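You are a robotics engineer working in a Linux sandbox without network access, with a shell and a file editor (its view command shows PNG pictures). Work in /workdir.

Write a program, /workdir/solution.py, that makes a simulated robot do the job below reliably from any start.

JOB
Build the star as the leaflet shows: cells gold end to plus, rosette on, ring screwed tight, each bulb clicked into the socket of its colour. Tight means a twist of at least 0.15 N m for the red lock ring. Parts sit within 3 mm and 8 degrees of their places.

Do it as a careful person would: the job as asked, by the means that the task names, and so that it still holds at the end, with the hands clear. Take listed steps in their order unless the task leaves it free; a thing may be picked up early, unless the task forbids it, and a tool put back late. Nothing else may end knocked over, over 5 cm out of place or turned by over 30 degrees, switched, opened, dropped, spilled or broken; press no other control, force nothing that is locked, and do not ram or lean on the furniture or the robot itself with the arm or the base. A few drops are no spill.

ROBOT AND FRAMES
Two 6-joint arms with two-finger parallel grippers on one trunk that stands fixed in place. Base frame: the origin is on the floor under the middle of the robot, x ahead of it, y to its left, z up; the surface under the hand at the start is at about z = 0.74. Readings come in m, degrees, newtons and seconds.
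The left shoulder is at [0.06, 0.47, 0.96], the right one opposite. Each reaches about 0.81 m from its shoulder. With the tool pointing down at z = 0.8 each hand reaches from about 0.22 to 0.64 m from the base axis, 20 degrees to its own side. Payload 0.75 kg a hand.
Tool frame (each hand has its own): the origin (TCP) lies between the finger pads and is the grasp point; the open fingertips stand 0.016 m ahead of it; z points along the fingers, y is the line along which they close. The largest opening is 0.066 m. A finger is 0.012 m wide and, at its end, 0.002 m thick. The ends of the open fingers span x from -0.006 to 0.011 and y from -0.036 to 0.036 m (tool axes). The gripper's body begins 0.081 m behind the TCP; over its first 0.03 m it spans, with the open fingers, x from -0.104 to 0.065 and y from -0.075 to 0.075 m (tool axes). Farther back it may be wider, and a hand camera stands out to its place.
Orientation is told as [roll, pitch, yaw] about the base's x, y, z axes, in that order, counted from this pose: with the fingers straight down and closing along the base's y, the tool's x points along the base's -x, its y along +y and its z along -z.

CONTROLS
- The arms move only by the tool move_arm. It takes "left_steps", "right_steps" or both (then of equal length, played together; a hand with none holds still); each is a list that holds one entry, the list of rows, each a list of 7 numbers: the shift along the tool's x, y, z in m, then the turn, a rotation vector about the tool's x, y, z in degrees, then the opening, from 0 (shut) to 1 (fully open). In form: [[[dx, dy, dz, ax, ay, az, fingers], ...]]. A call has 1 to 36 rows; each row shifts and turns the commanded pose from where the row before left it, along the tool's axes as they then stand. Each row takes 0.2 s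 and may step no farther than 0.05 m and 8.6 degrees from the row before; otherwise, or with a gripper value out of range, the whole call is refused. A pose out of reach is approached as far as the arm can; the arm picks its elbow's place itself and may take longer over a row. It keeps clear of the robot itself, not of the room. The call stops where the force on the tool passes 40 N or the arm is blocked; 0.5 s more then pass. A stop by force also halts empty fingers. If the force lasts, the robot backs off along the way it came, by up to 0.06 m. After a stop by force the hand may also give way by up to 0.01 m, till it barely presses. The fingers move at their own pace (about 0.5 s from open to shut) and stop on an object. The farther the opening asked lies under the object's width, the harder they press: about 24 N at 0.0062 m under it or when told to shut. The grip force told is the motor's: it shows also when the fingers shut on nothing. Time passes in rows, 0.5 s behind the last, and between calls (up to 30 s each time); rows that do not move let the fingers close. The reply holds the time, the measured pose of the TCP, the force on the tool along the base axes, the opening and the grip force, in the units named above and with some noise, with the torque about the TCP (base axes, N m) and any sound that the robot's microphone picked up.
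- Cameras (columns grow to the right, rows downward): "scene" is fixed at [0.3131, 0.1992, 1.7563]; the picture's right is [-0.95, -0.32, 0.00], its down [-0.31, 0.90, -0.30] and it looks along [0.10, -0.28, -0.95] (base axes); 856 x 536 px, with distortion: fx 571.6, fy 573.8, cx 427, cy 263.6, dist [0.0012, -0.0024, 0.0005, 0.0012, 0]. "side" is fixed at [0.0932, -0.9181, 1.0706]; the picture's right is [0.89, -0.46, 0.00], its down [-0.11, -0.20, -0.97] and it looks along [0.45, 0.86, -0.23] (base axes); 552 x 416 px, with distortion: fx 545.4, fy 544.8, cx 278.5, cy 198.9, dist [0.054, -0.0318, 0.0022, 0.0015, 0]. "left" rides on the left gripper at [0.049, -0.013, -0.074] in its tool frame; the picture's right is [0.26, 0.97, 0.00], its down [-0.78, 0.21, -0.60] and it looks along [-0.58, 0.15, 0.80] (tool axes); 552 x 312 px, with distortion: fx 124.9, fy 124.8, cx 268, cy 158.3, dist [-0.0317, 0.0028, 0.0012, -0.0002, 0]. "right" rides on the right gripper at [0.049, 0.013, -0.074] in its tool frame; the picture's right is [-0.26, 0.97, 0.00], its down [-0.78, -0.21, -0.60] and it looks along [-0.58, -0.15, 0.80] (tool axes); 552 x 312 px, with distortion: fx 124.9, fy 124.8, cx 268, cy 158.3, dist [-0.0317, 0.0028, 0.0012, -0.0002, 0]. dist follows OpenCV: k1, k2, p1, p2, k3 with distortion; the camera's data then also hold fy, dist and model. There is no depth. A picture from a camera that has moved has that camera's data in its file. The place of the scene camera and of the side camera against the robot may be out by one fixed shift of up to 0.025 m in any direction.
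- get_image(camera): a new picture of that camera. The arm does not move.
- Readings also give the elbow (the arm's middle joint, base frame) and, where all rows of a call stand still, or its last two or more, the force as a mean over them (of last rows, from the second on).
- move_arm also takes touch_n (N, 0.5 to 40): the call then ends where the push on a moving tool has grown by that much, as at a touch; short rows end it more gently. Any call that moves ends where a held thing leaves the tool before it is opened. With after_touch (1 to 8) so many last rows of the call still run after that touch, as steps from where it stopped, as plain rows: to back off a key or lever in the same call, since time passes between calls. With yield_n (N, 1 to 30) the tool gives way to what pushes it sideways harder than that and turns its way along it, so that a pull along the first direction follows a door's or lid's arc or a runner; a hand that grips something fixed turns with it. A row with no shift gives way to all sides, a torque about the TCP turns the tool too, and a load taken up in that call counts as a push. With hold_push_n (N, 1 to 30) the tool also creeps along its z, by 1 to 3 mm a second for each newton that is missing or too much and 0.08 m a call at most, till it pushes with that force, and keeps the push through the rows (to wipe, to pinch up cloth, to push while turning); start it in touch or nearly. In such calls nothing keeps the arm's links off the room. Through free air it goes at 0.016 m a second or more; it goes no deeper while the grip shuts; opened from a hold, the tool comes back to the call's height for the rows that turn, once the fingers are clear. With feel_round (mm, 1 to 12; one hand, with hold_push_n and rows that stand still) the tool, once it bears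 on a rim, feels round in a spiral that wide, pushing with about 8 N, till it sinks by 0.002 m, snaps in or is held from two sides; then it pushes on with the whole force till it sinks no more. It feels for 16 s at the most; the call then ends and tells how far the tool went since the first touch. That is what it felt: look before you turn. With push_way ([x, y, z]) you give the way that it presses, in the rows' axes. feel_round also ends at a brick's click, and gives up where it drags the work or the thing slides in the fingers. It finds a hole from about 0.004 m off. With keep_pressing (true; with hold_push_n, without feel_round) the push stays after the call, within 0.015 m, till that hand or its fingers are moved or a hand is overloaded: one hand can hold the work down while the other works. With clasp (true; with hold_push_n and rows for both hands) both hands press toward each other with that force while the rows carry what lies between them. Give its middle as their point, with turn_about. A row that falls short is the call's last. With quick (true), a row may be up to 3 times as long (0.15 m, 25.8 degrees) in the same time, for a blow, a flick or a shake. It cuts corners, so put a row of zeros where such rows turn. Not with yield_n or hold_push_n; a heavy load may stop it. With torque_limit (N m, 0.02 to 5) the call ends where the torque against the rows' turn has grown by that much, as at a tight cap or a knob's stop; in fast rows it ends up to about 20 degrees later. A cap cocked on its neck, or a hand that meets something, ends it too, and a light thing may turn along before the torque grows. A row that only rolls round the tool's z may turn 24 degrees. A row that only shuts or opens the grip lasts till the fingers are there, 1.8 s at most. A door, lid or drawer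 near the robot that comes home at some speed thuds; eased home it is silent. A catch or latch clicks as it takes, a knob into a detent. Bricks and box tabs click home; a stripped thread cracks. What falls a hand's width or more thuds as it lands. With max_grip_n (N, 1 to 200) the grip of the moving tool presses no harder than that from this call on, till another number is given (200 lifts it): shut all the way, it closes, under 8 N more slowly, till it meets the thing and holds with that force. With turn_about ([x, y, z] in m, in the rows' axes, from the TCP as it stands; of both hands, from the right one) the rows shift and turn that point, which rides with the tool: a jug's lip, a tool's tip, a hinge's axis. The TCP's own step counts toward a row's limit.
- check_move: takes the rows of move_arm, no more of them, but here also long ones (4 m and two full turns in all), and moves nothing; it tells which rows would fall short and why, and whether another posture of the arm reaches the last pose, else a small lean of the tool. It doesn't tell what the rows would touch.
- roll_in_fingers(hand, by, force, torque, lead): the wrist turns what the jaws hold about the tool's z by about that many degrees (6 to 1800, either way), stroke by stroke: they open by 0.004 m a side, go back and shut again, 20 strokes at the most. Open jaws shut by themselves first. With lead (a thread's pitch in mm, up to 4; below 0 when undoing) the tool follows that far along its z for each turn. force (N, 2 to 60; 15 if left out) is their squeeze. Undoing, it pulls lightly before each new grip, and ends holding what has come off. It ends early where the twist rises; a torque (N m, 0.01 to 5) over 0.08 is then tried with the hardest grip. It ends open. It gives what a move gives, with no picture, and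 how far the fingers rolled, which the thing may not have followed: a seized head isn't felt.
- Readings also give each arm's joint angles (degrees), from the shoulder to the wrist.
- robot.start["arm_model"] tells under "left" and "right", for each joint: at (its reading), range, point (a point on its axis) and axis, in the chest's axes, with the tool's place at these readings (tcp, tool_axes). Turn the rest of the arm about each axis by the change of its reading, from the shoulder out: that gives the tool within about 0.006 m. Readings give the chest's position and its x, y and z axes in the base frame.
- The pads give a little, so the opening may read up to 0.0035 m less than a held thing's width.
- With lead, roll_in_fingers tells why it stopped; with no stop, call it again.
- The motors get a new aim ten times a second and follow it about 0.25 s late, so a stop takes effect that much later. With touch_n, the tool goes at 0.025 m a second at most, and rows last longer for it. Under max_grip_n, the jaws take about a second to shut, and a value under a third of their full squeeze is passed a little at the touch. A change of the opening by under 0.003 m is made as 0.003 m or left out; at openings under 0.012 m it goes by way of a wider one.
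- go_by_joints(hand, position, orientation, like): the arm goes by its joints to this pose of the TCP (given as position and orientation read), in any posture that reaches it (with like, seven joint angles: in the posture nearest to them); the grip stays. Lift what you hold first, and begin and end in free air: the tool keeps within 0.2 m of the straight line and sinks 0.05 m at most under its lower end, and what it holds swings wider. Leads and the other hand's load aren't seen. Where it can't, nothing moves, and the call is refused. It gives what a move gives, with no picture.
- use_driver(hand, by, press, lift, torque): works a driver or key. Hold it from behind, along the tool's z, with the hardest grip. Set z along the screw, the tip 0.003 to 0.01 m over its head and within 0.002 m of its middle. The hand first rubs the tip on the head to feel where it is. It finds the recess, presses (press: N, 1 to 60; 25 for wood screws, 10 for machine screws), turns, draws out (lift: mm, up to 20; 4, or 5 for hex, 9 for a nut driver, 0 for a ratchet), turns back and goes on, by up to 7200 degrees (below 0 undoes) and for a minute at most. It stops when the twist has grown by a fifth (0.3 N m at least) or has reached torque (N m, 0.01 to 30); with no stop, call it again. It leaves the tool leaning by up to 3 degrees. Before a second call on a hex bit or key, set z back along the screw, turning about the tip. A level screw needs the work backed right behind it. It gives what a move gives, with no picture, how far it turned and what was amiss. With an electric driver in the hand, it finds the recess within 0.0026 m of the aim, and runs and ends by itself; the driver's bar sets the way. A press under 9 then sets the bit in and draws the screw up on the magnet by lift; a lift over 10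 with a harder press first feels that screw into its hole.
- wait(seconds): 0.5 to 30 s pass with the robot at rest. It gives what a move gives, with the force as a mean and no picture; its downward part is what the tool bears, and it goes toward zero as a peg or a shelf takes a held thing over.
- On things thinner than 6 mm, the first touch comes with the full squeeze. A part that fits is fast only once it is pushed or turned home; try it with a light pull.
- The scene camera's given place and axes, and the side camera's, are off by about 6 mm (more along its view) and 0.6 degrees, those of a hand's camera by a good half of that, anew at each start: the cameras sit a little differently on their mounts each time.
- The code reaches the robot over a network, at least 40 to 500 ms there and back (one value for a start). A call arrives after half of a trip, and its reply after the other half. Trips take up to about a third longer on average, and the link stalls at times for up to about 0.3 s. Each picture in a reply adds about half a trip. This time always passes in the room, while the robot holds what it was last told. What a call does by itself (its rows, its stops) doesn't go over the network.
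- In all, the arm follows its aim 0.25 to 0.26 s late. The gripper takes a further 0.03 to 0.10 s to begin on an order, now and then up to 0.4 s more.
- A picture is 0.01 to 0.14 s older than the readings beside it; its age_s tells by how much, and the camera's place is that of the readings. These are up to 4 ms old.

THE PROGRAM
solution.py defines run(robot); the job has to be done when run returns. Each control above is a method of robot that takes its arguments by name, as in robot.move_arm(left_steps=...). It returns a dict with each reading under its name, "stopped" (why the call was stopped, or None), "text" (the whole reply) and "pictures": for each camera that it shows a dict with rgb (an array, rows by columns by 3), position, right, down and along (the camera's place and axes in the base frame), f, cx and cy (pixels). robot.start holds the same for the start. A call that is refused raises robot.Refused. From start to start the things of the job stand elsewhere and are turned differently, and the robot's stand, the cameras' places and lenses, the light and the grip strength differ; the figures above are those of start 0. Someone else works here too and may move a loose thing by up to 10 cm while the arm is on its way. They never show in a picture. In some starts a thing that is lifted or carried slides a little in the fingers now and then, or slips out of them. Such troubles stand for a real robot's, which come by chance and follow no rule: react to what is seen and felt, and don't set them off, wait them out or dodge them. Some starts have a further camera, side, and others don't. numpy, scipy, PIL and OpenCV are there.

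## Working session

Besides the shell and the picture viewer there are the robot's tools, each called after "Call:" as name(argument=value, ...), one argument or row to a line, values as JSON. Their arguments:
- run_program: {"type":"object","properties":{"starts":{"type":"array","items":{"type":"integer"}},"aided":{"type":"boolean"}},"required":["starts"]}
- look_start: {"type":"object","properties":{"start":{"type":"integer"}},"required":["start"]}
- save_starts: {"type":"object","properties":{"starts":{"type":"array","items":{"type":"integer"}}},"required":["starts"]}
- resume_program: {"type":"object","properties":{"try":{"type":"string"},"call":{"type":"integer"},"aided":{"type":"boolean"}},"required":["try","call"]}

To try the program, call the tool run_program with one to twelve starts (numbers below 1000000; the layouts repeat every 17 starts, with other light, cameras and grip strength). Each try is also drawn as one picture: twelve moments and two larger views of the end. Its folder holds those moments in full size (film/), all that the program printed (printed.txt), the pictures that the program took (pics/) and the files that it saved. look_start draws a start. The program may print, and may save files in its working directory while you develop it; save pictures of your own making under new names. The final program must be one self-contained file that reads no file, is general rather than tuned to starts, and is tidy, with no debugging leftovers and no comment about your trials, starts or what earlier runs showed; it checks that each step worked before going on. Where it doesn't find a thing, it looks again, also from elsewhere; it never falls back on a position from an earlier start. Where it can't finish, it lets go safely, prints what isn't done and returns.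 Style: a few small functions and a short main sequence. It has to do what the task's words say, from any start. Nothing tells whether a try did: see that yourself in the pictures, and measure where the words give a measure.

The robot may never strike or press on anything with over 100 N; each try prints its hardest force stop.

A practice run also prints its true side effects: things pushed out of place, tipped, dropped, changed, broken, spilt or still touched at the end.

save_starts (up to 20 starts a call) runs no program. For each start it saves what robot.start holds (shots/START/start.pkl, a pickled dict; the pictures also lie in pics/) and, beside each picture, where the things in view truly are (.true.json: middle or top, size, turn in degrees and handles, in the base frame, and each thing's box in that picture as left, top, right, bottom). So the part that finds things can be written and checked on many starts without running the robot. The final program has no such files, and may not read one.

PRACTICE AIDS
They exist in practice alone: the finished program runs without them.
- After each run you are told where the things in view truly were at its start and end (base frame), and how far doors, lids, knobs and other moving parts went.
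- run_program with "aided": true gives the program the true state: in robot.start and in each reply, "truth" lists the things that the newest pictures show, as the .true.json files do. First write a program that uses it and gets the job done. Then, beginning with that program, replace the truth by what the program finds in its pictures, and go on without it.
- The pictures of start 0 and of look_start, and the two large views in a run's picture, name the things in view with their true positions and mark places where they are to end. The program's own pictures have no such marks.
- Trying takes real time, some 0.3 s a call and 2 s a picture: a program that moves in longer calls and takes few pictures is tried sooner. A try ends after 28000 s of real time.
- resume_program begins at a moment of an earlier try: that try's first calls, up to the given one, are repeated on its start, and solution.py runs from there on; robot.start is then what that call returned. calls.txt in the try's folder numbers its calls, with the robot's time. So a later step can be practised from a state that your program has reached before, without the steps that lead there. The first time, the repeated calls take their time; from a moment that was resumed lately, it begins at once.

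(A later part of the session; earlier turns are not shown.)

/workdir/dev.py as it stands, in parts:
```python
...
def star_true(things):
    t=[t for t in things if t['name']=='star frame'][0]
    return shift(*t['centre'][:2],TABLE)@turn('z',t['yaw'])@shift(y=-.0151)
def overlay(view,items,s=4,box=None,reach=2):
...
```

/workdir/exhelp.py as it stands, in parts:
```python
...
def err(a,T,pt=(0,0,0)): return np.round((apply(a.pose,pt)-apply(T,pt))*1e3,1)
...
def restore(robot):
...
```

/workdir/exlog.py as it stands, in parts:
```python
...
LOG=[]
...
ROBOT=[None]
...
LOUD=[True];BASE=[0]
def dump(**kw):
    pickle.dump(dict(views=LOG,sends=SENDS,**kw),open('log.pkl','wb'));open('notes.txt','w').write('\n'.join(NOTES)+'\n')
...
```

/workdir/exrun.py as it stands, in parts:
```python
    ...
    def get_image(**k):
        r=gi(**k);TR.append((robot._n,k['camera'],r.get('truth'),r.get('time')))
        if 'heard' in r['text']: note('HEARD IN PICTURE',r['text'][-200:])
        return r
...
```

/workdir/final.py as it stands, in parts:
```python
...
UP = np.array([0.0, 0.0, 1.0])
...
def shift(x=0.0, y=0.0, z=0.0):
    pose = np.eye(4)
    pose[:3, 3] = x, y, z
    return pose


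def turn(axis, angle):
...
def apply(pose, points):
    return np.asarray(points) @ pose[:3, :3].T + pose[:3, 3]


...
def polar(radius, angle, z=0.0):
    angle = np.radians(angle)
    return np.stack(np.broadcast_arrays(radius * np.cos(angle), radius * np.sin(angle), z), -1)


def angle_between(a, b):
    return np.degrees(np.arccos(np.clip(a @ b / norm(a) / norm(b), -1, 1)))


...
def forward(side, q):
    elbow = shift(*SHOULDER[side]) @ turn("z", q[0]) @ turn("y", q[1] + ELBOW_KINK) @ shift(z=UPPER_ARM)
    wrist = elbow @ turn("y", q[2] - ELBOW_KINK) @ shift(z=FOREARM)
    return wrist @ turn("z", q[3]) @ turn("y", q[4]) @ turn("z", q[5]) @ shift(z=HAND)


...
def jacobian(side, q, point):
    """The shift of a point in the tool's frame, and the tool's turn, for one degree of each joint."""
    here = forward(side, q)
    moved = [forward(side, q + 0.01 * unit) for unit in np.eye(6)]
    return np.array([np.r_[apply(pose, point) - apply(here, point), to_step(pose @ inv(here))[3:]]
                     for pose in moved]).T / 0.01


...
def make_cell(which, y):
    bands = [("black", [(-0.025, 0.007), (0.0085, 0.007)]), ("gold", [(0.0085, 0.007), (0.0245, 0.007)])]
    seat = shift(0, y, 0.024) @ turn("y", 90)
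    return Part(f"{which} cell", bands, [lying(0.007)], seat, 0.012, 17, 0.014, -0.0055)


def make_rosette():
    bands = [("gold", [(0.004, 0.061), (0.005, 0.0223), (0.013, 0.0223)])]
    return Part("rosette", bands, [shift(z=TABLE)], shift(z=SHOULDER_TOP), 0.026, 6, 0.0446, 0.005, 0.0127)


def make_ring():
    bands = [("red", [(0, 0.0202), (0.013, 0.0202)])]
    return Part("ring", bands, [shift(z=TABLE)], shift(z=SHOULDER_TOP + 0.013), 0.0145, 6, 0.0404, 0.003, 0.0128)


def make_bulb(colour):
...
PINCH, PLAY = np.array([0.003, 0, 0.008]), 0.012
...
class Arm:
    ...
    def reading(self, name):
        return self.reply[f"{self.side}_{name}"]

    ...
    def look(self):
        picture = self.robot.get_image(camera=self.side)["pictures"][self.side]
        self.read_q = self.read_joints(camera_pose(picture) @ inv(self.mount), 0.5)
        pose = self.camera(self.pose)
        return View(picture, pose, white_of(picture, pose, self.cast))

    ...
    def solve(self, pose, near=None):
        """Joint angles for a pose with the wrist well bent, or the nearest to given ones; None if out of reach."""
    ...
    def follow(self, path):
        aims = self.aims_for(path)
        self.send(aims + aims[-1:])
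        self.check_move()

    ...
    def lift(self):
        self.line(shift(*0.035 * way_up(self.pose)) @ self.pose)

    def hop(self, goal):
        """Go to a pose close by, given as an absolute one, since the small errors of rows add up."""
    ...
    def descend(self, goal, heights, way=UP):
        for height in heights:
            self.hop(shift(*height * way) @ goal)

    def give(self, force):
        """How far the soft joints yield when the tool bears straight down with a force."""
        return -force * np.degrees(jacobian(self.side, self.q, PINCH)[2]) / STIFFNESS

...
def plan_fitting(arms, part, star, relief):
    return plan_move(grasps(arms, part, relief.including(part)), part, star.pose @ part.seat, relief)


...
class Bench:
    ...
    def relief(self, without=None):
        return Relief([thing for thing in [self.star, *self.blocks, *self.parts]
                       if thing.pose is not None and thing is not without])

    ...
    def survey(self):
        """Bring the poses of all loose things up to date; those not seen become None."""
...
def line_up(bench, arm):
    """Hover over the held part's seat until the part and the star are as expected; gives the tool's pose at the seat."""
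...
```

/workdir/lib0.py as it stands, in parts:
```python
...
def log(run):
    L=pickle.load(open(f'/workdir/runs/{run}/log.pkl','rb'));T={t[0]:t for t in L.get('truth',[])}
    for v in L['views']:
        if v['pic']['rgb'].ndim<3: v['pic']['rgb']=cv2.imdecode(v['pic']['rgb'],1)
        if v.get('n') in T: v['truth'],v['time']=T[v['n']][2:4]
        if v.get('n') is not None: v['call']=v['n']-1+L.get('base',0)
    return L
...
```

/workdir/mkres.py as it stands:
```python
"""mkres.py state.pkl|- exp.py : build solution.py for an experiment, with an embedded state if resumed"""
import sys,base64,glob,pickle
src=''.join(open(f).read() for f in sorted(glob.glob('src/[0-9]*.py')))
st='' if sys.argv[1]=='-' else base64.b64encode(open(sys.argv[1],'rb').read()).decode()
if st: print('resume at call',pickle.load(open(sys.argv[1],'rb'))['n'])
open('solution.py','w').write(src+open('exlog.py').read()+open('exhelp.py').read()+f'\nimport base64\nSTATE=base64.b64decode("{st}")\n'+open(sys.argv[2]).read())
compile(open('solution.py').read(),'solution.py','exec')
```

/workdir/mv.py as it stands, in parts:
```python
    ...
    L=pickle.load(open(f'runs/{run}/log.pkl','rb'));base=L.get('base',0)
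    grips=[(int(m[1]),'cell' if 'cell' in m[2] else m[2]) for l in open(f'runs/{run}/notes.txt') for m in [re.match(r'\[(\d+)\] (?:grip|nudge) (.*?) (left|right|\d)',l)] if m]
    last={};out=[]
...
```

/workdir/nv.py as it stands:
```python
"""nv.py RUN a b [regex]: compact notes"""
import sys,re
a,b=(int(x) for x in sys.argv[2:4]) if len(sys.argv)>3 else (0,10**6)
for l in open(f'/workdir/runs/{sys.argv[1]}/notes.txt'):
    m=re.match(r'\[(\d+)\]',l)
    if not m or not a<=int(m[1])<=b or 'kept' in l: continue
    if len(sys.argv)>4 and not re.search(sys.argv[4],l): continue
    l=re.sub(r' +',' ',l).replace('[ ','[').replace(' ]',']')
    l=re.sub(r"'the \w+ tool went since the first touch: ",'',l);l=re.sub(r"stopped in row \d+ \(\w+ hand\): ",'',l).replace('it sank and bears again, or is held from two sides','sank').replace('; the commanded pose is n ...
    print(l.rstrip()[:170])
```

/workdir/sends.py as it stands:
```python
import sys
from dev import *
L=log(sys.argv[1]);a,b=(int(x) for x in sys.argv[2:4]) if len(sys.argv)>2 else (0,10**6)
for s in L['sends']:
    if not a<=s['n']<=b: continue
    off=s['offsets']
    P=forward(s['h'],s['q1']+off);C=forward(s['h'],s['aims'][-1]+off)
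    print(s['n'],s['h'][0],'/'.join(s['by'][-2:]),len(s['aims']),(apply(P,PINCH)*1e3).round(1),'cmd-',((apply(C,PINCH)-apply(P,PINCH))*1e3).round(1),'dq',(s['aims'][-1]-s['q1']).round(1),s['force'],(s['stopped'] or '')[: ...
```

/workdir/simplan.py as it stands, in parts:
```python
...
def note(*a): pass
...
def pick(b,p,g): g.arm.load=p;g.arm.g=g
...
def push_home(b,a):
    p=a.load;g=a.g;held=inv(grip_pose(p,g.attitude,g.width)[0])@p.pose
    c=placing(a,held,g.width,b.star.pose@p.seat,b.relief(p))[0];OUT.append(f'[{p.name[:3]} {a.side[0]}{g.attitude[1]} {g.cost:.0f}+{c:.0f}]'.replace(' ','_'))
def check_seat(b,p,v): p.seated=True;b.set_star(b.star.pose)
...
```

View /workdir/v/h1.png

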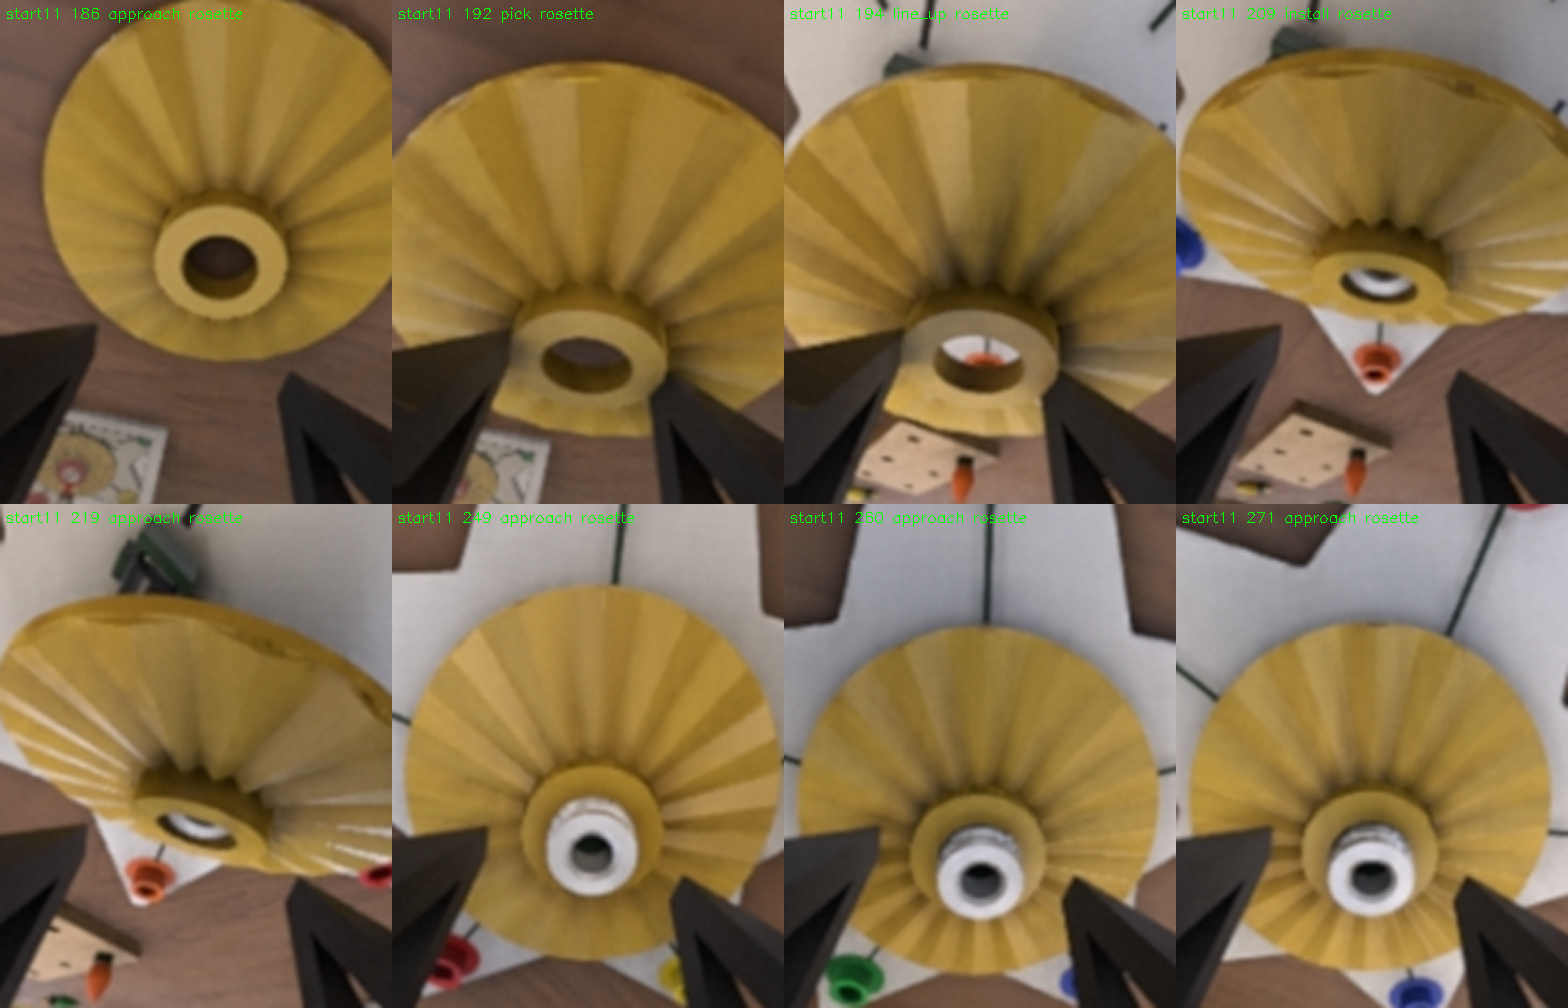

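```bash
cd /workdir; for s in 10 11 12 13 14 15 16; do echo "== $s"; python3 nv.py 037_start$s 0 9999 "=====|over|pressed|TROUBLE|twists" | grep -v "slide the" | sed -e 's/hover/H/; s/===== fit the //' | awk '{sub(/^\[[0-9]+\] /,""); printf "%s ", $0; if ($0 ~ /pressed|TROUBLE|twists/) printf "\n"}' | sed -E 's/H \[[^]]*\]//; s/pressed (\[[^]]*\]) (\[[^]]*\]) \[[^]]*\] (True|False) \[[^]]*\].*/P \1 \2 \3/' | head -13 | cut -c1-250; done
```

```text
== 10
===== calibrate the arms first cell  over [-0.7 -1. 13.3] in [0.1 0.1 5.6] P [0.4 0.3 4.] [-0.8 -1.1 -1.9] True
second cell TROUBLE the second cell is not where it was 
second cell  over [-0.5 1.4 11.8] in [-0.7 0.6 5.] P [0.4 -0. 3.6] [-1. 1.1 -2.2] True
rosette  over [0.6 0.6 28.4] in [0.7 0.5 18.7] P [0.4 1.1 0.4] [0.3 1.2 0.2] False
ring  over [0.2 0.3 15.6] in [0.1 -0.7 9.8] P [0.4 -0.8 9.5] [0.1 -0.7 9.6] False
===== tighten the ring twists [0.48 0.59] [393.1 4.9 809.1] [-0.7, -1.2, 9.6] [] 
white bulb  over [-0.1 -0.6 13.4] in [-0.1 1. 8.1] P [-0.3 0.9 2.] [0.4 0.2 0.3] True
blue bulb  over [-0.8 0.1 14.] in [0.9 0.7 7.6] P [0.3 0.5 1.3] [0.9 0.8 -0.5] True
orange bulb orange bulb  over [-1.2 -0.6 12.8] in [-0.8 -0.2 4.5] P [-0.5 0.1 1.5] [-1. -0.1 0.] True
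green bulb  over [-1.3 -0.8 12.5] in [0.4 0.9 8.5] P [-0.5 1.2 1.1] [0.2 0.6 -1.] True
red bulb red bulb  over [0.2 -0.4 13.8] in [0.3 0.6 6.4] P [0.4 0.9 1.4] [-0.1 0.8 -0.1] True
yellow bulb  over [-0.3 -0.6 13.9] in [0. -0.1 6.] P [-0.2 0.4 1.5] [-0.1 0.2 0.] True
== 11
===== calibrate the arms TROUBLE the second cell is not where it was 
first cell  over [0.6 0.5 14.3] in [0.6 0. 6.7] P [0.7 0.1 3.3] [-0.2 1.3 -2.] True
second cell  over [0.1 -0.1 14.] in [0.2 -0.1 6.] P [0.6 -0.4 3.] [0. 0.5 -2.2] True
rosette  over [0.5 0.3 28.7] in [1.1 -0.9 22.8] over [2.7 -0. 28.8] in [2. -1.8 23.6] over [-1.9 0.7 28.4] in [-0. -0.5 22.2] P [1.8 -3.3 17.] [1.9 -3.8 16.7] False
TROUBLE the rosette is not fast on its seat 
rosette TROUBLE the rosette is not where it was 
rosette TROUBLE the rosette is not where it was 
rosette TROUBLE the rosette is not where it was 
rosette TROUBLE the rosette is not where it was 
rosette TROUBLE the rosette is not where it was 
rosette TROUBLE the rosette is not where it was 
rosette TROUBLE the rosette is not where it was 
rosette TROUBLE the rosette is not where it was 
== 12
===== calibrate the arms first cell  over [0.2 -0.4 15.] in [-0.2 -0.4 6.] P [0.5 0.4 4.7] [-0.5 -1.1 -1.2] True
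second cell  over [0.1 -0.4 14.5] in [0.1 -0.5 6.2] P [0.1 -0.7 4.5] [-1. 0.2 -0.7] True
rosette  over [-0.5 -0.1 28.] in [-0.3 -0.1 19.] P [-0.9 -0.2 0.8] [-0.7 -0.6 0.6] False
ring  over [0.2 -0. 16.4] in [-0.6 -1. 11.1] over [2.5 -0.7 17.2] in [2.5 -0.6 12.7] over [-2.4 -0.5 18.] in [-1. -0.8 12.8] over [1.5 0.8 17.8] in [0.7 1.4 11.8] over [-0.5 -2.5 18.] in [-0.3 -1.8 12.7] over [-0.9 1.7 17.6] in [-0.3 1.6 11.1] over [
===== tighten the ring twists [0.28 0.44 0.49] [410.2 14.4 809.6] [-9.7, 8.3, 8.5] [] 
white bulb  over [-0.7 -1.4 12.9] in [0.3 0.3 9.1] over [1.7 0.2 15.2] in [1.1 0.5 9.4] over [-2.7 0.6 15.2] in [-0.5 -0.2 9.] over [1.2 1.4 14.6] in [0.6 0.6 4.6] P [1.3 1.8 2.9] [-0.1 1.2 1.1] True
yellow bulb yellow bulb  over [-1.5 1.3 12.9] in [-0.5 -0.9 7.3] P [-0.4 -1.1 1.] [-0.2 -0.6 -0.6] True
green bulb  over [-0.3 -0.1 15.1] in [0.1 1.2 7.6] P [1.1 1.6 7.5] [-0.6 -0.9 0.6] False
 over [0.5 -0. 15.1] in [-0.1 0.4 6.5] P [-0. 0.3 1.] [0.3 -0.5 -0.2] True
red bulb  over [0.1 -0.9 13.7] in [0.1 0. 5.7] P [0.1 0.1 1.4] [-0.3 0.3 0.2] True
blue bulb  over [0.4 -1. 14.2] in [-0.8 0.8 7.1] P [-0.8 1.1 1.] [-0.4 0.3 -0.3] True
orange bulb  over [-1.1 -0.3 13.7] in [-0.8 -0.3 4.9] P [-0.4 0.6 1.6] [-1.1 0.2 0.5] True
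== 13
===== calibrate the arms first cell  over [0.7 -0.1 15.2] in [-0.2 1. 5.4] P [0.9 -0.1 4.1] [-0.2 0.7 -1.] True
second cell  over [-0.6 0.6 14.4] in [-0.1 -1.1 6.2] P [0.3 -1.1 4.1] [-1. -0.4 -0.8] True
rosette  over [-0.3 -0.6 29.3] in [0.1 -1.1 24.3] over [2.7 -1.1 34.3] in [2.7 -1.3 26.3] over [-2.1 -0.9 29.3] in [-1.9 -0.5 19.4] P [-1.9 -0.5 0.5] [-1.8 -0.5 0.2] False
ring  over [0.8 0.8 16.7] in [1.1 -0.3 12.3] over [2.8 -0.1 18.7] in [1.7 1.1 12.4] over [-1.5 -0.3 17.9] in [-0.7 -0.2 9.4] P [-0.5 -0.4 9.] [-0.7 -0.2 9.1] False
===== tighten the ring twists [0.37 0.51] [410.3 7.7 811.6] [11.2, -16.0, 14.0] [] 
white bulb white bulb  over [-0.8 0.2 14.9] in [0.2 1.5 9.7] over [1.6 0.7 15.] in [2.2 1.6 10.7] over [-2.9 0.3 14.5] in [-1. 1. 8.9] over [0.6 2.4 15.5] in [1.1 2.6 9.8] over [-1.6 -1.6 14.4] in [-0.8 0.1 8.9] over [-2.1 3. 15.7] in [-0.4 2.2 9.4] 
yellow bulb  over [0.1 -0.5 13.6] in [0.4 0.6 7.8] P [1. 0.5 1.3] [0.2 0.4 -1.5] True
red bulb  over [1.6 0.7 17.3] in [-0.3 0.8 6.5] P [0.1 0.7 1.] [-0.5 0.7 -0.8] True
green bulb green bulb  over [0.6 -0. 14.8] in [-0.3 -0.3 7.7] P [-0. 0.3 1.1] [-0.5 0.1 -0.1] True
orange bulb orange bulb  over [-0.7 0.8 14.8] in [0. 0.4 8.4] P [-0.3 0.4 1.9] [-1. 0.2 0.4] True
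blue bulb  over [-0.2 -0.2 14.4] in [-0.4 0.5 7.5] P [-0.6 0.3 0.9] [-0.8 0.8 -0.6] True
== 14
===== calibrate the arms first cell  over [2.7 -2.4 18.1] in [1.6 -1.7 11.5] over [3.7 1.1 14.6] in [1.8 1. 6.2] P [2.5 -0.4 3.9] [1.6 0.1 0.8] True
second cell  over [-0. -0. 14.5] in [0.4 0.1 5.6] P [0.5 -0.2 3.] [0.3 0.2 -2.1] False
H False H False over [-2.8 1.5 9.3] in [0.6 -0.1 7.2] P [-0.7 -0.8 3.7] [-2.1 0.5 -2.9] True
rosette  over [0.4 0.3 29.2] in [-0.1 -0.3 19.6] P [0.1 -0.4 1.1] [-0. -0.3 1.1] False
ring  over [0.8 -0.1 18.2] in [0.8 -0.1 11.8] over [2.5 -0.7 18.] in [2.8 -0.8 12.9] over [-1.8 -0.7 17.7] in [-1.1 -0.5 10.9] P [-0.3 -0.9 7.9] [-0.4 -0.9 7.9] False
===== tighten the ring twists [0.4 0.46] [403.7 5.6 812.] [-8.1, 7.7, 5.9] [] 
white bulb white bulb  over [-1.3 0.5 14.1] in [-1.4 0.6 4.9] P [-0.7 1. 1.5] [-0.9 0.7 0.2] True
yellow bulb yellow bulb  over [0.1 -0.5 14.6] in [0.1 0.5 7.7] P [1.3 0.2 0.8] [0.6 -0.3 -1.1] False
H False over [-0.9 -1.2 9.2] in [-1.7 -1.4 -0.4] P [-1.7 -0.9 -2.] [-1.7 -0.8 -2.1] True
red bulb  over [-0.1 -0.3 14.4] in [0.4 0.1 6.4] P [0. 0.3 0.9] [0.3 -0.1 -0.8] True
green bulb green bulb  over [-0.1 -0.7 14.5] in [0.5 0. 6.4] P [0.9 0.1 0.4] [0.9 0.1 -0.1] False
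H False over [-2.2 -0.8 11.9] in [-3.7 -0.9 3.2] P [-3.2 -0.3 -0.1] [-2.9 0.2 -0.2] True
orange bulb orange bulb  over [-0.4 0.1 13.8] in [0. 0.3 7.9] P [-0.5 -0.6 1.1] [-1.2 -0.1 -0.3] True
== 15
===== calibrate the arms first cell  over [1. -0.7 15.] in [1.1 -0.4 6.2] P [0.7 -0.2 2.8] [-0.5 -0.4 -1.6] True
second cell  over [0.9 -0.1 15.7] in [-0. 0.2 6.1] P [0.2 -0.5 3.8] [-0.7 -0.7 0.5] False
H False over [-0.5 1. 12.4] in [-1.7 0.5 3.] P [-0.9 -0.5 2.6] [-1.2 -0.7 1.1] True
rosette  over [0.4 0.4 28.6] in [0.5 0.3 19.6] P [0.8 0.1 0.5] [0.9 -0.1 0.4] False
ring  over [1. -0.7 18.4] in [0.2 -0.7 11.8] over [2.8 -0.5 19.1] in [3.3 -0.9 11.7] over [-2.2 0.1 16.] in [-0.8 -0.1 10.1] P [-0.5 -0.4 6.3] [-0.7 -0.3 6.3] False
===== tighten the ring twists [0.13 0.13 0.13 -0.01 0.26 0.31 0.39 0.47] [419.9 3.3 809.4] [-1.1, 1.3, 7.5] [] 
white bulb  over [-0.9 -0.1 13.4] in [0.5 0.1 7.2] P [0.4 0.7 1.9] [0. 0.4 0.5] True
yellow bulb yellow bulb  over [-0.5 -0.1 13.3] in [0.9 -0. 7.3] P [1.6 0.1 1.4] [1.3 -0.2 -0.4] False
 over [-0.4 0.8 14.6] in [0.4 1.5 8.6] over [2.3 1.9 18.] in [1.7 -0.4 6.5] P [2.1 1. -0.2] [2.1 0.4 -1.8] True
red bulb  over [0.8 0.2 16.] in [0.2 0.5 7.5] P [-0.2 0.6 1.1] [-0. 0.9 -0.3] True
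green bulb  over [0.2 -0.9 14.7] in [0.5 0.9 7.7] P [-0.6 0.8 0.8] [-1.1 0. -0.2] True
orange bulb  over [0.9 -0.4 14.1] in [-0. -0.3 5.6] P [0.1 -0.5 2.3] [0.3 -1.1 0.8] True
blue bulb  over [-0.5 -1.1 13.8] in [-0.5 1.2 7.] P [-0.8 1.1 1.3] [-0.5 0.7 -0.4] True
== 16
===== calibrate the arms first cell  over [-0.7 1.8 12.1] in [0.1 0.8 5.4] P [-0.3 0.4 2.6] [-1.5 0.7 -1.6] True
second cell second cell  over [-0.1 -0.5 14.2] in [0.3 -0.3 6.1] P [0.4 -1. 3.6] [-0.2 0.7 -4.1] True
rosette  over [0.1 0.3 27.6] in [-0.2 0.1 19.] P [-0.2 0.1 0.6] [-0.4 0. 0.5] False
ring  over [-0.1 0.4 15.6] in [-0.6 -0.9 9.2] P [-0.4 -1. 9.] [-0.4 -0.9 9.1] False
===== tighten the ring twists [0.26 0.43 0.55] [423.2 13.6 810.9] [-10.7, 13.9, 7.1] [] 
white bulb  over [-0.2 -1.1 14.3] in [0.3 0.3 8.3] P [0.7 0.1 2.2] [-0.7 -0.5 0.2] True
yellow bulb  over [0.6 -0.6 14.] in [0.2 0.2 6.9] P [0.3 0.3 1.5] [-0.2 -0.8 -0.2] True
red bulb  over [-0.9 -0.9 12.2] in [-0.3 -0.2 5.7] P [-0.1 -0.3 1.] [-0.5 -0.1 0.] True
green bulb  over [0.9 -0.6 15.1] in [-0.2 0.7 7.5] P [-0.4 0.7 1.5] [-0.8 0.4 0.6] True
orange bulb  over [0.3 -0.7 15.] in [0.5 -0.1 8.3] P [0.2 0.4 7.6] [-0.9 -0.8 0.2] True
blue bulb  over [-0.5 -0.5 14.3] in [-0.3 0.5 8.4] P [-0.7 0.7 1.2] [-0.9 0.8 -0.1] True
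```

```bash
cd /workdir; grep -h "pressed" runs/037_start1*/notes.txt | sed -E 's/ +/ /g; s/.*\] (True|False) \[[^]]*\]/\1/' | sort | uniq -c; python3 nv.py 037_start14 138 175; python3 sends.py 037_start14 148 160; ls runs/037_start14 | head -40; sed -n 150,160p runs/037_start14/calls.txt | cut -c1-250
```

```text
     19 False []
     48 True ['heard: snap']
      2 True []
[140] close second cell 0.67 0.83 [2.6 1.5 -1.7 1.5 -0. 0.]
[143] down [0.3 -0.1 -0.2] [-17. 43. 83. 0. 53. -103.] [3.2, -0.5, 4.1]
[146] close second cell 0.52 0.98 [-2.3 -0.1 0.4 -0.3 -0.1 0.]
[146] carry 1.2 [369.4 -0.7 763.2]
[148] close second cell 0.48 0.93 [3.9 0.7 2.9 -0. -3. -0.]
[148] hover [-0.7 0.8 -0.3 -0. 0.1 -0.]
[151] over [-0. -0. 14.5] in [0.4 0.1 5.6]
[153] pressed [0.5 -0.2 3.] [0.3 0.2 -2.1] [0. 0.4 0.1 0. -0.5 -0.1] False [5.1, -7.2, 16.0] []
[155] carry 1.2 [370. -0.2 764.]
[157] close second cell 0.39 0.91 [-4.5 -0.8 -2.1 0. 7.8 0.1]
[157] hover False
[158] carry 1.7 [368.5 0.8 764.]
[160] close second cell 0.39 0.81 [-0.3 0.3 -0.1 -1.3 -2. -0.]
[160] hover False
[164] over [-2.8 1.5 9.3] in [0.6 -0.1 7.2]
[166] pressed [-0.7 -0.8 3.7] [-2.1 0.5 -2.9] [-0. 0.5 0.3 -0.1 -0.5 -0.2] True [-0.4, 4.2, 16.4] ['heard: snap']
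[170] close second cell 0.59 0.93 [3.5 -1.2 0.9 2.8 -3.8 -0.]
[170] seat [3.5 -1.2 0.9 2.8 -3.8 -0.] True True
[170] k 7 t 329.9
[172] ===== fit the rosette
[172] plan rosette 1.2
[172] grip rosette left (0, 15, 0) 0.0446 1.1
[175] close rosette 0.78 0.99 [-2.9 -1.8 -0.1 -0.4 0.5 -0.]
148 l feel_in/descend 1 [367.4   2.8 793.9] cmd- [ 1.6 -4.6  8.5] dq [-0.1 -0.2 -1.2  0.   0.6  0.1] [-11.5, 20.6, 0.5]  1.2
149 l feel_in/descend 1 [367.8   2.2 785.9] cmd- [ 4.  -4.1  7.3] dq [ 0.2 -0.4 -0.7 -0.1 -0.3  0.3] [-9.3, 14.6, 2.4]  0.8
150 l feel_in/descend 1 [368.2   2.3 777. ] cmd- [ 1.6 -1.2  3.6] dq [ 0.1 -0.2 -0.3 -0.1  0.1 -0. ] [1.9, -5.3, 3.5]  0.8
151 l push_home/feel_in 1 [368.3   1.9 774.4] cmd- [ 0.9 -5.8  3.7] dq [-0.2 -0.  -0.7 -0.2 -0.5 -0. ] [-10.1, 18.6, 6.1]  0.8
152 l bear/follow 8 [368.1   2.4 769.3] cmd- [ -6.1   7.1 -16.5] dq [-0.   1.4  0.7 -0.4  0.2 -0.1] [5.1, -7.2, 16.0]  2.2
153 l install/push_home 1 [367.9   2.2 769.3] cmd- [ 4.  -5.9 17.6] dq [ 0.  -1.6 -0.4  0.1  0.  -0. ] [-5.3, 9.2, -2.6]  0.8
154 l line/follow 5 [363.3   4.6 794.8] cmd- [  4.5 -13.   41.4] dq [-0.3 -3.8 -0.9 -0.   0.1 -0.1] [-0.2, 2.5, -11.1]  1.6
155 l line/follow 3 [365.5   4.8 799.8] cmd- [  8.7 -10.   40.9] dq [ 0.2 -3.7 -0.8  0.2 -0.   0. ] [-1.9, 2.5, -10.5]  1.2
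158 l line/follow 3 [366.4   4.5 796.2] cmd- [  4.3 -10.4  35.5] dq [-0.2 -3.5 -0.2  0.3 -0.3 -0. ] [12.0, -19.7, -7.7]  1.8
calls.txt
film
film.png
k1.pkl
k10.pkl
k11.pkl
k12.pkl
k13.pkl
k14.pkl
k15.pkl
k16.pkl
k17.pkl
k18.pkl
k19.pkl
k2.pkl
k3.pkl
k4.pkl
k5.pkl
k6.pkl
k7.pkl
k8.pkl
k9.pkl
log.pkl
notes.txt
pics
printed.txt
solution.py
150 311.1 s go_by_joints
151 311.9 s go_by_joints
152 312.7 s go_by_joints
153 314.9 s move_arm
154 315.7 s go_by_joints
155 317.3 s move_arm
156 318.5 s move_arm
157 318.5 s get_image
158 319.0 s get_image
159 320.3 s move_arm
160 320.4 s get_image
```

```bash
cd /workdir; python3 nv.py 037_start14 360 390; python3 sends.py 037_start14 364 383; python3 nv.py 037_start14 436 460;  python3 nv.py 037_start15 160 186; python3 - <<'EOF'
from dev import *
for run,a,b,nm in(('037_start14',146,172,'penlight cell'),('037_start14',362,386,'yellow bulb'),('037_start14',436,460,'green bulb'),('037_start15',160,186,'penlight cell')):
  L=log(run)
  for v in L['views']:
    if v.get('call') and a<=v['call']<=b and v.get('truth'):
        print(v['call'],v['h'],v['by'],[(t['name'][:6],t['centre'],t['yaw'],t.get('tilt')) for t in v['truth'] if t['name'] in(nm,'star frame')])
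EOF
```

```text
[361] close yellow bulb 0.69 0.98 [-0.4 -0.3 -0.3 2.5 4. -0.]
[361] carry 0.9 [405.6 120.7 790.]
[364] close yellow bulb 0.45 0.97 [0.6 -0.2 -0.4 -0.5 1. -0.]
[364] hover [-2.5 -0.4 1.6 0.1 -0.1 0.5]
[367] over [0.1 -0.5 14.6] in [0.1 0.5 7.7]
[369] pressed [1.3 0.2 0.8] [0.6 -0.3 -1.1] [0. 0.1 0.2 -0.2 -0.1 0.5] False [4.3, 10.0, 15.8] []
[371] carry 0.8 [404. 118.8 791.6]
[373] close yellow bulb 0.42 0.9 [0.5 -0.2 -0.2 1.2 -0.8 -0.]
[373] hover False
[377] over [-0.9 -1.2 9.2] in [-1.7 -1.4 -0.4]
[379] pressed [-1.7 -0.9 -2.] [-1.7 -0.8 -2.1] [-0. -0. 0.1 0. -0.2 0.5] True [8.8, 19.8, 20.1] []
[383] close yellow bulb 0.77 0.97 [0.4 -1.4 -2. -4. 0.6 -0.]
[383] seat [0.4 -1.4 -2. -4. 0.6 -0.] True True
[383] k 14 t 672.1
[385] ===== fit the red bulb
[385] plan red bulb 3.0
[385] grip red bulb right (0, -35, 0) 0.023 1.5
[388] close red bulb 0.81 0.94 [-0.1 1.3 -0.4 -0.9 -3. 0.]
364 r feel_in/descend 1 [400.5 117.7 815.3] cmd- [ 4.7  6.1 39.3] dq [-0.2 -3.4  0.1 -0.1 -0.4  0.2] [7.8, 22.3, -6.7]  1.2
365 r feel_in/descend 1 [401.  116.9 808.1] cmd- [2.1 1.7 5.6] dq [-0.2 -0.3 -0.3  0.3 -0.1 -0.4] [0.3, 3.7, 4.3]  0.8
366 r feel_in/descend 1 [400.9 117.9 801.2] cmd- [1.8 4.9 8.7] dq [ 0.  -0.2 -0.7 -0.3 -0.3  0.6] [-6.4, -15.8, 5.5]  0.9
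367 r push_home/feel_in 1 [402.2 117.5 794.3] cmd- [-0.7  2.   4.3] dq [ 0.1 -0.3 -0.1  0.2 -0.1 -0.2] [1.9, 3.4, 2.9]  0.7
368 r bear/follow 8 [401.5 117.  792.4] cmd- [ -5.1 -11.5 -28.9] dq [-0.1  1.8  0.8  1.3  0.7 -0.5] [4.3, 10.0, 15.8]  2.2
369 r install/push_home 1 [401.2 117.  791.7] cmd- [ 2.9  6.4 23.9] dq [-0.  -1.8 -0.5  0.1 -0.   0.2] [-2.8, -8.4, -0.6]  0.9
370 r line/follow 5 [398.3 115.  813.2] cmd- [ 4.9 11.5 55. ] dq [ 0.2 -4.  -1.  -0.8  0.3 -0.3] [1.4, 1.9, -12.1]  1.6
371 r line/follow 3 [398.6 114.7 815.5] cmd- [ 4.6 11.6 56.8] dq [ 0.1 -4.3 -0.8 -0.7  0.  -1. ] [0.6, -1.1, -11.9]  1.2
374 r feel_in/descend 1 [405.7 116.7 812.1] cmd- [ 5.7  3.3 15.9] dq [-0.2 -0.6 -1.2 -0.3  0.5 -1. ] [-7.7, -19.9, 0.7]  1.5
375 r feel_in/descend 1 [406.7 116.2 803.1] cmd- [ 4.5  5.5 16.4] dq [-0.1 -0.8 -0.8 -0.7 -0.3  0.2] [-8.4, -18.8, 1.2]  0.8
376 r feel_in/descend 1 [405.9 116.1 793.5] cmd- [ 0.6  4.6 11.7] dq [ 0.1 -0.9 -0.  -0.6 -0.5  0. ] [-1.1, -2.3, 0.7]  0.8
377 r push_home/feel_in 1 [405.9 116.5 792. ] cmd- [4.6 3.8 9.8] dq [-0.2 -0.4 -0.5 -0.6 -0.7  0.3] [-6.1, -11.8, 6.2]  0.8
378 r bear/follow 8 [405.9 116.7 791.8] cmd- [ -8.6 -16.5 -42.3] dq [ 0.   2.7  1.2  1.5  0.9 -0.5] [8.8, 19.8, 20.1]  2.2
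379 r push_home/release 1 [406.  116.5 791.9] cmd- [ 2.6  6.6 23.3] dq [-0.  -1.7 -0.4  0.  -0.2  0. ] [-2.2, -9.2, -1.2]  0.8
380 r release/fingers 1 [405.6 116.  791.7] cmd- [ 3.   7.  23.5] dq [-0.  -1.7 -0.4 -0.3 -0.4  0.2] [-4.0, -12.3, -0.6]  1.0
381 r line/follow 5 [405.1 118.7 827.9] cmd- [ 1.9  7.4 40.5] dq [ 0.1 -3.4 -0.  -0.1 -0.2  0. ] [1.3, 1.8, -6.5]  1.6
383 r travel/follow 26 [ 247.7 -598.3  992.7] cmd- [-1.3  0.8  5.1] dq [-0.  -1.2 -0.1  0.   0.3  0. ] [8.6, -3.4, 1.4]  7.8
[437] close green bulb 0.31 0.97 [-0.4 0.2 -0. -0.3 0.5 0.]
[437] hover [-1. -0.1 -0.3 -0. -0. 0.2]
[440] over [-0.1 -0.7 14.5] in [0.5 0. 6.4]
[442] pressed [0.9 0.1 0.4] [0.9 0.1 -0.1] [0. 0. 0. 0.2 -0.1 -0.5] False [1.9, 4.3, 17.6] []
[444] carry 1.2 [300.5 42.3 790.6]
[446] close green bulb 0.16 0.78 [-1.5 0.2 -0.6 5.6 2.7 0.1]
[446] hover False
[450] over [-2.2 -0.8 11.9] in [-3.7 -0.9 3.2]
[452] pressed [-3.2 -0.3 -0.1] [-2.9 0.2 -0.2] [0. 0.1 0. 0.5 -0. -0.3] True [4.9, 6.8, 19.6] []
[456] close green bulb 0.62 0.84 [-2.5 -3.1 -1.4 -0. -4.3 -0.]
[456] seat [-2.5 -3.1 -1.4 -0. -4.3 -0.] True True
[456] k 17 t 796.6
[458] ===== fit the orange bulb
[458] plan orange bulb 7.4
[458] detour 4.4
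[458] grip orange bulb right (180, 0, 0) 0.023 1.0
[160] close second cell 0.37 0.85 [-2.4 -1. -0.4 -0.9 5.8 0.]
[160] carry 2.1 [381.4 -1.5 763.8]
[163] close second cell 0.59 0.91 [1.1 0.3 0.2 -0.2 2.7 -0.]
[163] hover [0.1 0.5 -0.2 -0.1 0.3 -0.1]
[166] over [0.9 -0.1 15.7] in [-0. 0.2 6.1]
[168] pressed [0.2 -0.5 3.8] [-0.7 -0.7 0.5] [-0.1 0.4 -0. -0.3 -0.2 0.2] False [1.0, -2.0, 15.9] []
[170] carry 2.3 [382. -1.3 763.8]
[172] close second cell 0.41 0.76 [-0.6 0.8 -0.5 -4.5 2.5 0.]
[172] hover False
[176] over [-0.5 1. 12.4] in [-1.7 0.5 3.]
[178] pressed [-0.9 -0.5 2.6] [-1.2 -0.7 1.1] [-0.1 0.1 0.2 0. -0.6 -0.1] True [11.4, -16.2, 17.9] ['heard: snap']
[182] close second cell 0.46 0.69 [-1.2 -0.9 0.6 3.7 -0.4 -0.]
[182] seat [-1.8 0.2 0.4 3.1 0.9 -0.] True True
[182] k 8 t 394.2
[184] ===== fit the rosette
[184] plan rosette 2.5
[184] grip rosette left (0, 35, 0) 0.0446 2.0
146 left pick [('star f', [0.422, 0.016, 0.771], -73.0, 0), ('penlig', [0.447, 0.023, 0.765], -74.0, 0), ('penlig', [0.528, 0.326, 0.78], 87.0, 2)]
148 left line_up [('star f', [0.422, 0.016, 0.771], -73.0, 0), ('penlig', [0.447, 0.023, 0.765], -74.0, 0), ('penlig', [0.37, -0.001, 0.799], -73.0, 8)]
157 left line_up [('star f', [0.419, 0.02, 0.793], -73.0, 9), ('penlig', [0.442, 0.027, 0.783], -74.0, 9), ('penlig', [0.367, 0.004, 0.799], -73.0, 14)]
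158 scene line_up [('star f', [0.419, 0.02, 0.794], -73.0, 9), ('penlig', [0.442, 0.027, 0.784], -74.0, 9), ('penlig', [0.367, 0.004, 0.799], -73.0, 14)]
160 left line_up [('star f', [0.42, 0.019, 0.79], -73.0, 9), ('penlig', [0.444, 0.026, 0.781], -73.0, 9), ('penlig', [0.368, 0.004, 0.795], -72.0, 17)]
161 scene line_up [('star f', [0.42, 0.019, 0.79], -73.0, 10), ('penlig', [0.444, 0.026, 0.781], -73.0, 9), ('penlig', [0.368, 0.004, 0.795], -72.0, 17)]
170 left install [('star f', [0.42, 0.011, 0.771], -72.0, 0), ('penlig', [0.445, 0.019, 0.765], -73.0, 0), ('penlig', [0.369, -0.006, 0.765], -72.0, 18)]
172 scene overview [('star f', [0.42, 0.011, 0.771], -72.0, 0), ('penlig', [0.445, 0.019, 0.765], -73.0, 0), ('penlig', [0.369, -0.006, 0.765], -72.0, 18)]
364 right line_up [('star f', [0.418, 0.013, 0.771], -73.0, 0), ('yellow', [0.405, 0.123, 0.823], -103.0, 2)]
373 right line_up [('star f', [0.418, 0.011, 0.788], -72.0, 6), ('yellow', [0.403, 0.118, 0.811], -100.0, 5)]
374 scene line_up [('star f', [0.418, 0.011, 0.788], -72.0, 6), ('yellow', [0.403, 0.118, 0.811], -100.0, 6)]
383 right install [('star f', [0.421, 0.011, 0.771], -73.0, 0), ('yellow', [0.41, 0.119, 0.787], -102.0, 0)]
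385 scene overview [('star f', [0.421, 0.011, 0.771], -73.0, 0), ('yellow', [0.41, 0.119, 0.787], -102.0, 0)]
437 right line_up [('star f', [0.421, 0.011, 0.771], -73.0, 0), ('green ', [0.3, 0.043, 0.824], -58.0, 0)]
446 right line_up [('star f', [0.417, 0.011, 0.786], -72.0, 7), ('green ', [0.3, 0.041, 0.816], -58.0, 7)]
447 scene line_up [('star f', [0.417, 0.011, 0.786], -73.0, 7), ('green ', [0.3, 0.041, 0.816], -58.0, 7)]
456 right install [('star f', [0.413, 0.013, 0.771], -72.0, 0), ('green ', [0.293, 0.043, 0.787], -57.0, 0)]
458 scene overview [('star f', [0.413, 0.013, 0.771], -72.0, 0), ('green ', [0.293, 0.043, 0.787], -57.0, 0)]
160 left pick [('star f', [0.437, -0.002, 0.771], -92.0, 0), ('penlig', [0.463, -0.003, 0.766], -93.0, 4), ('penlig', [0.455, 0.259, 0.785], 43.0, 15)]
163 left line_up [('star f', [0.437, -0.002, 0.771], -92.0, 0), ('penlig', [0.463, -0.003, 0.766], -93.0, 4), ('penlig', [0.383, 0.0, 0.809], -91.0, 21)]
172 left line_up [('star f', [0.435, 0.001, 0.793], -92.0, 9), ('penlig', [0.459, 0.0, 0.783], -93.0, 8), ('penlig', [0.381, 0.003, 0.797], -93.0, 21)]
173 scene line_up [('star f', [0.435, 0.001, 0.793], -92.0, 9), ('penlig', [0.46, 0.0, 0.784], -93.0, 8), ('penlig', [0.381, 0.003, 0.797], -93.0, 21)]
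182 left install [('star f', [0.433, 0.004, 0.771], -93.0, 0), ('penlig', [0.459, 0.003, 0.766], -94.0, 4), ('penlig', [0.379, 0.008, 0.766], -94.0, 22)]
184 scene overview [('star f', [0.433, 0.004, 0.771], -93.0, 0), ('penlig', [0.459, 0.003, 0.766], -94.0, 4), ('penlig', [0.379, 0.008, 0.766], -94.0, 22)]
```

```bash
cd /workdir; sed -i 's/shift(y=-.0151)/shift(y=-.0137)/' dev.py; cat > le.py <<'EOF'
"""le.py RUN...: error of the line-up: true offset of the part from its seat at the hover, less the believed one (mm, base xy and tool xy)"""
import sys,re
from dev import *
R={}
for run in sys.argv[1:]:
    L=log(run);notes=open(f'runs/{run}/notes.txt').read().split('\n')
    for i,l in enumerate(notes):
        m=re.match(r'\[(\d+)\]\s+over \[([^\]]*)\] in \[([^\]]*)\]',l)
        if not m or 'hover' not in notes[i-1] or 'False' in notes[i-1]: continue
        n=int(m[1]);e=np.array(m[3].split(),float)/1e3
        s=[s for s in L['sends'] if s['n']==n-1][0];goalp=apply(forward(s['h'],s['q1']+s['offsets']),PINCH)-e
        v=[v for v in L['views'] if v.get('by')=='line_up' and v['h']!='scene' and v['call']<n][-1]
        name=re.match(r'\[\d+\]\s+close (.*?) \d',notes[i-2])[1];T=v['truth'];S=star_true(T)
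        p={'first cell':make_cell('first',.04),'second cell':make_cell('second',-.04),'rosette':make_rosette(),'ring':make_ring()}.get(name) or make_bulb(name.split()[0])
        seat=(S@p.seat)[:3,3];c=[t for t in T if (name.split()[-1] if 'cell' in name else name) in t['name']]
        if not c: continue
        t=max(c,key=lambda t:t['centre'][2]);true=np.array(t['centre'])-seat;bel=apply(v['tool'],PINCH)-goalp
        d=(true-bel)*1e3;hx=v['tool'][:3,0]*[1,1,0];hx/=norm(hx);hy=np.cross(hx,UP)
        k='cell' if 'cell' in name else name if 'bulb' not in name or 'white' in name else 'bulb'
        R.setdefault(k,[]).append([d@hx,d@hy,d[2]]);
        if k not in('cell','bulb'): print(run[-7:],n,name,v['h'],'tilt',round(angle_between(v['tool'][:3,2],-UP)),'xy',d[:2].round(1),'tool',np.round([d@hx,d@hy,d[2]],1),'parttilt',t.get('tilt'),re.sub(' +',' ',notes[i-1].split('hover')[1]))
for k,a in R.items(): print(k,len(a),'mean',np.mean(a,0),'sd',np.std(a,0))
EOF
python3 le.py 037_start1{0,1,2,3,4,5,6} | sort -k3,3 -s
```

```text
white bulb 6 mean [-0.7   0.23 -3.65] sd [0.75 0.49 0.39]
cell 14 mean [ 1.   -0.38  2.32] sd [0.73 0.66 1.22]
rosette 7 mean [-0.51 -0.26  6.56] sd [0.52 0.42 0.24]
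ring 8 mean [ 0.36 -0.05  7.02] sd [0.37 0.59 0.98]
bulb 32 mean [ 1.07 -0.25 -3.02] sd [1.25 0.91 0.66]
start10 204 ring left tilt 2 xy [0.9 0.2] tool [0.9 0.1 5.7] parttilt 5  [ 0.1 -0.6 -0.6 -0.1 -0. 0. ]
start12 209 ring left tilt 2 xy [ 1.1 -0.4] tool [0.4 1.1 6.8] parttilt 2  [-0.7 -0.5 0. 0.2 0. -0.2]
start12 234 ring left tilt 2 xy [-0.   0.8] tool [ 0.7 -0.4  6.3] parttilt 2  [-3.4 -1.4 -0.3 0.2 0.1 -0. ]
start12 259 ring left tilt 2 xy [-0.6 -0.3] tool [0.7 0.1 6.9] parttilt 7  [ 2.2 2.3 0.2 0.2 0.2 -0.2]
start13 199 ring left tilt 2 xy [ 0.  -0.4] tool [ 0.4 -0.   6.6] parttilt 2  [ 0.6 0.2 0.7 0.1 0.2 -0.1]
start14 208 ring left tilt 2 xy [ 1.  -0.5] tool [ 0.  -1.1  7.9] parttilt 2  [ 0.7 -0.3 -1.1 -0.1 0.2 0.1]
start15 220 ring left tilt 1 xy [-0.2  0.3] tool [-0.3  0.2  9.1] parttilt 1  [ 0. -0.5 -0.8 0. -0.1 0. ]
start16 193 ring left tilt 3 xy [0.1 0.4] tool [ 0.  -0.4  6.8] parttilt 3  [-0.2 0.2 1.5 0.1 -0. 0.1]
start10 182 rosette left tilt 25 xy [-0.1 -0.7] tool [-0.5  0.4  6.5] parttilt 1  [-0.7 -0.6 0.1 0.1 -0.1 -0.1]
start11 197 rosette left tilt 24 xy [ 0.5 -1.3] tool [-1.4  0.   6.8] parttilt 1  [-0.3 0.3 0.3 0. -0.1 0.1]
start12 187 rosette left tilt 25 xy [ 0.3 -0.4] tool [-0.2 -0.5  6. ] parttilt 0  [ 0.6 0.3 -0.3 0.1 0.1 -0.2]
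start13 171 rosette left tilt 24 xy [0.1 0. ] tool [-0.1  0.   6.6] parttilt 1  [ 0.4 0.6 1.3 0. 0.1 -0. ]
start14 186 rosette left tilt 14 xy [ 0.4 -1. ] tool [-1.  -0.3  6.7] parttilt 0  [-0.3 0.5 -1. -0. -0.1 0. ]
start15 198 rosette left tilt 35 xy [-1.1  0.1] tool [-0.5 -1.   6.7] parttilt 0  [ 0.2 0.7 0.1 -0.1 -0.3 0.1]
start16 171 rosette left tilt 0 xy [ 0.5 -0.2] tool [ 0.2 -0.4  6.6] parttilt 0  [ 0.5 -0.4 1.3 -0. 0. 0. ]
start10 296 white bulb right tilt 52 xy [-0.2  0.2] tool [-0.3  0.1 -3.1] parttilt 3  [ 1. 1.1 1.2 0.1 0. -0. ]
start12 351 white bulb right tilt 53 xy [2.  0.5] tool [-2.   0.  -4.4] parttilt 2  [-0.4 -0.1 0.8 0.1 -0. -0. ]
start13 316 white bulb right tilt 42 xy [0.3 1.1] tool [-0.6  0.9 -3.3] parttilt 2  [-0.6 -0.2 0.5 -0. 0.1 0. ]
start14 325 white bulb right tilt 41 xy [ 1.  -0.8] tool [-1.1 -0.5 -3.7] parttilt 3  [-0.1 -0.1 0.4 -0. 0. -0. ]
start15 323 white bulb right tilt 57 xy [ 0.5 -0. ] tool [-0.5  0.1 -3.7] parttilt 2  [ 0.6 0.3 -0.7 -0.1 -0. -0. ]
start16 286 white bulb right tilt 65 xy [ 0.7 -0.5] tool [ 0.4  0.8 -3.6] parttilt 1  [-0.6 -0.2 2.1 -0. -0. -0. ]
```

```bash
cd /workdir; cat > e22.py <<'EOF'
def tru(b,arm,name):
    r=b.robot.get_image(camera=arm.side);T=r['truth']
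    S=[t for t in T if t['name']=='star frame'][0];post=(shift(*S['centre'])@turn('z',S['yaw'])@shift(y=-.0137))[:3,3]
    t=[t for t in T if name in t['name']][0]
    return 'true',((np.array(t['centre'])-post)*1e3).round(1),'tilt',t['tilt'],'star',S['centre'][:2],S['yaw']
def spiral(arm,kind,force=3,R=.003):
    q0=arm.q;P=arm.pose;offs=polar(np.linspace(.0005,R,30),np.arange(30)*36.)
    if kind=='ik': path=[arm.solve(shift(*o)@P,q0) for o in offs]
    else:
        J=jacobian(arm.side,q0,PINCH)[:3]*[1,0,.3,1,1,0]
        path=[q0+np.linalg.pinv(J)@o*[1,0,.3,1,1,0] for o in offs]
    g=arm.give(force)
    arm.follow([q+g for q in path]+[q0+g])
def trial(b,arm,name,off,kind):
    part=arm.load;e=part.entry
    goal=line_up(b,arm);t=shift(*off)@goal
    arm.descend(t,(e+.012,e+.003,e-.004));a=err(arm,goal,PINCH);t1=tru(b,arm,name)
    spiral(arm,kind);c=err(arm,goal,PINCH);t2=tru(b,arm,name)
    note('TRIAL',name,kind,(off*1e3).round(1)[:2],'peck',a,*t1,'| spiral',c,*t2,arm.reading('force'))
    arm.hop(arm.pose);arm.lift()
def run(robot):
    ROBOT[0]=robot;LOUD[0]=False
    b,S=restore(robot)
    try:
        for part,name in((b.rosette,'rosette'),(b.ring,'ring')):
            b.survey();plan=plan_fitting(b.arms,part,b.star,b.relief(part));arm=plan.grasp.arm;pick(b,part,plan.grasp)
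            for k in range(8):
                trial(b,arm,name,polar(.002,90*k+45*(k>3)),('ik','wrist')[(k+k//4)%2])
            push_home(b,arm);check_seat(b,part,arm.look())
    finally:
        for v in LOG: v['pic']=dict(v['pic'],rgb=cv2.imencode('.png',v['pic']['rgb'])[1])
        dump(base=BASE[0])
EOF
grep -n "^\[18[0-3]\]" runs/037_start11/notes.txt; python3 mkres.py runs/037_start11/k9.pkl e22.py
```

```text
77:[181]     close second cell 0.67 0.89 [ 7.  -0.1  2.9  0.2 -3.1 -0. ]
78:[181]   seat [ 7.  -0.1  2.9  0.2 -3.1 -0. ] True True
79:[181] kept k9
80:[181] k 9 t 406.3
81:[183] ===== fit the rosette
82:[183] plan rosette 1.5
83:[183] grip rosette left (0, 25, 0) 0.0446 1.2
resume at call 181
```

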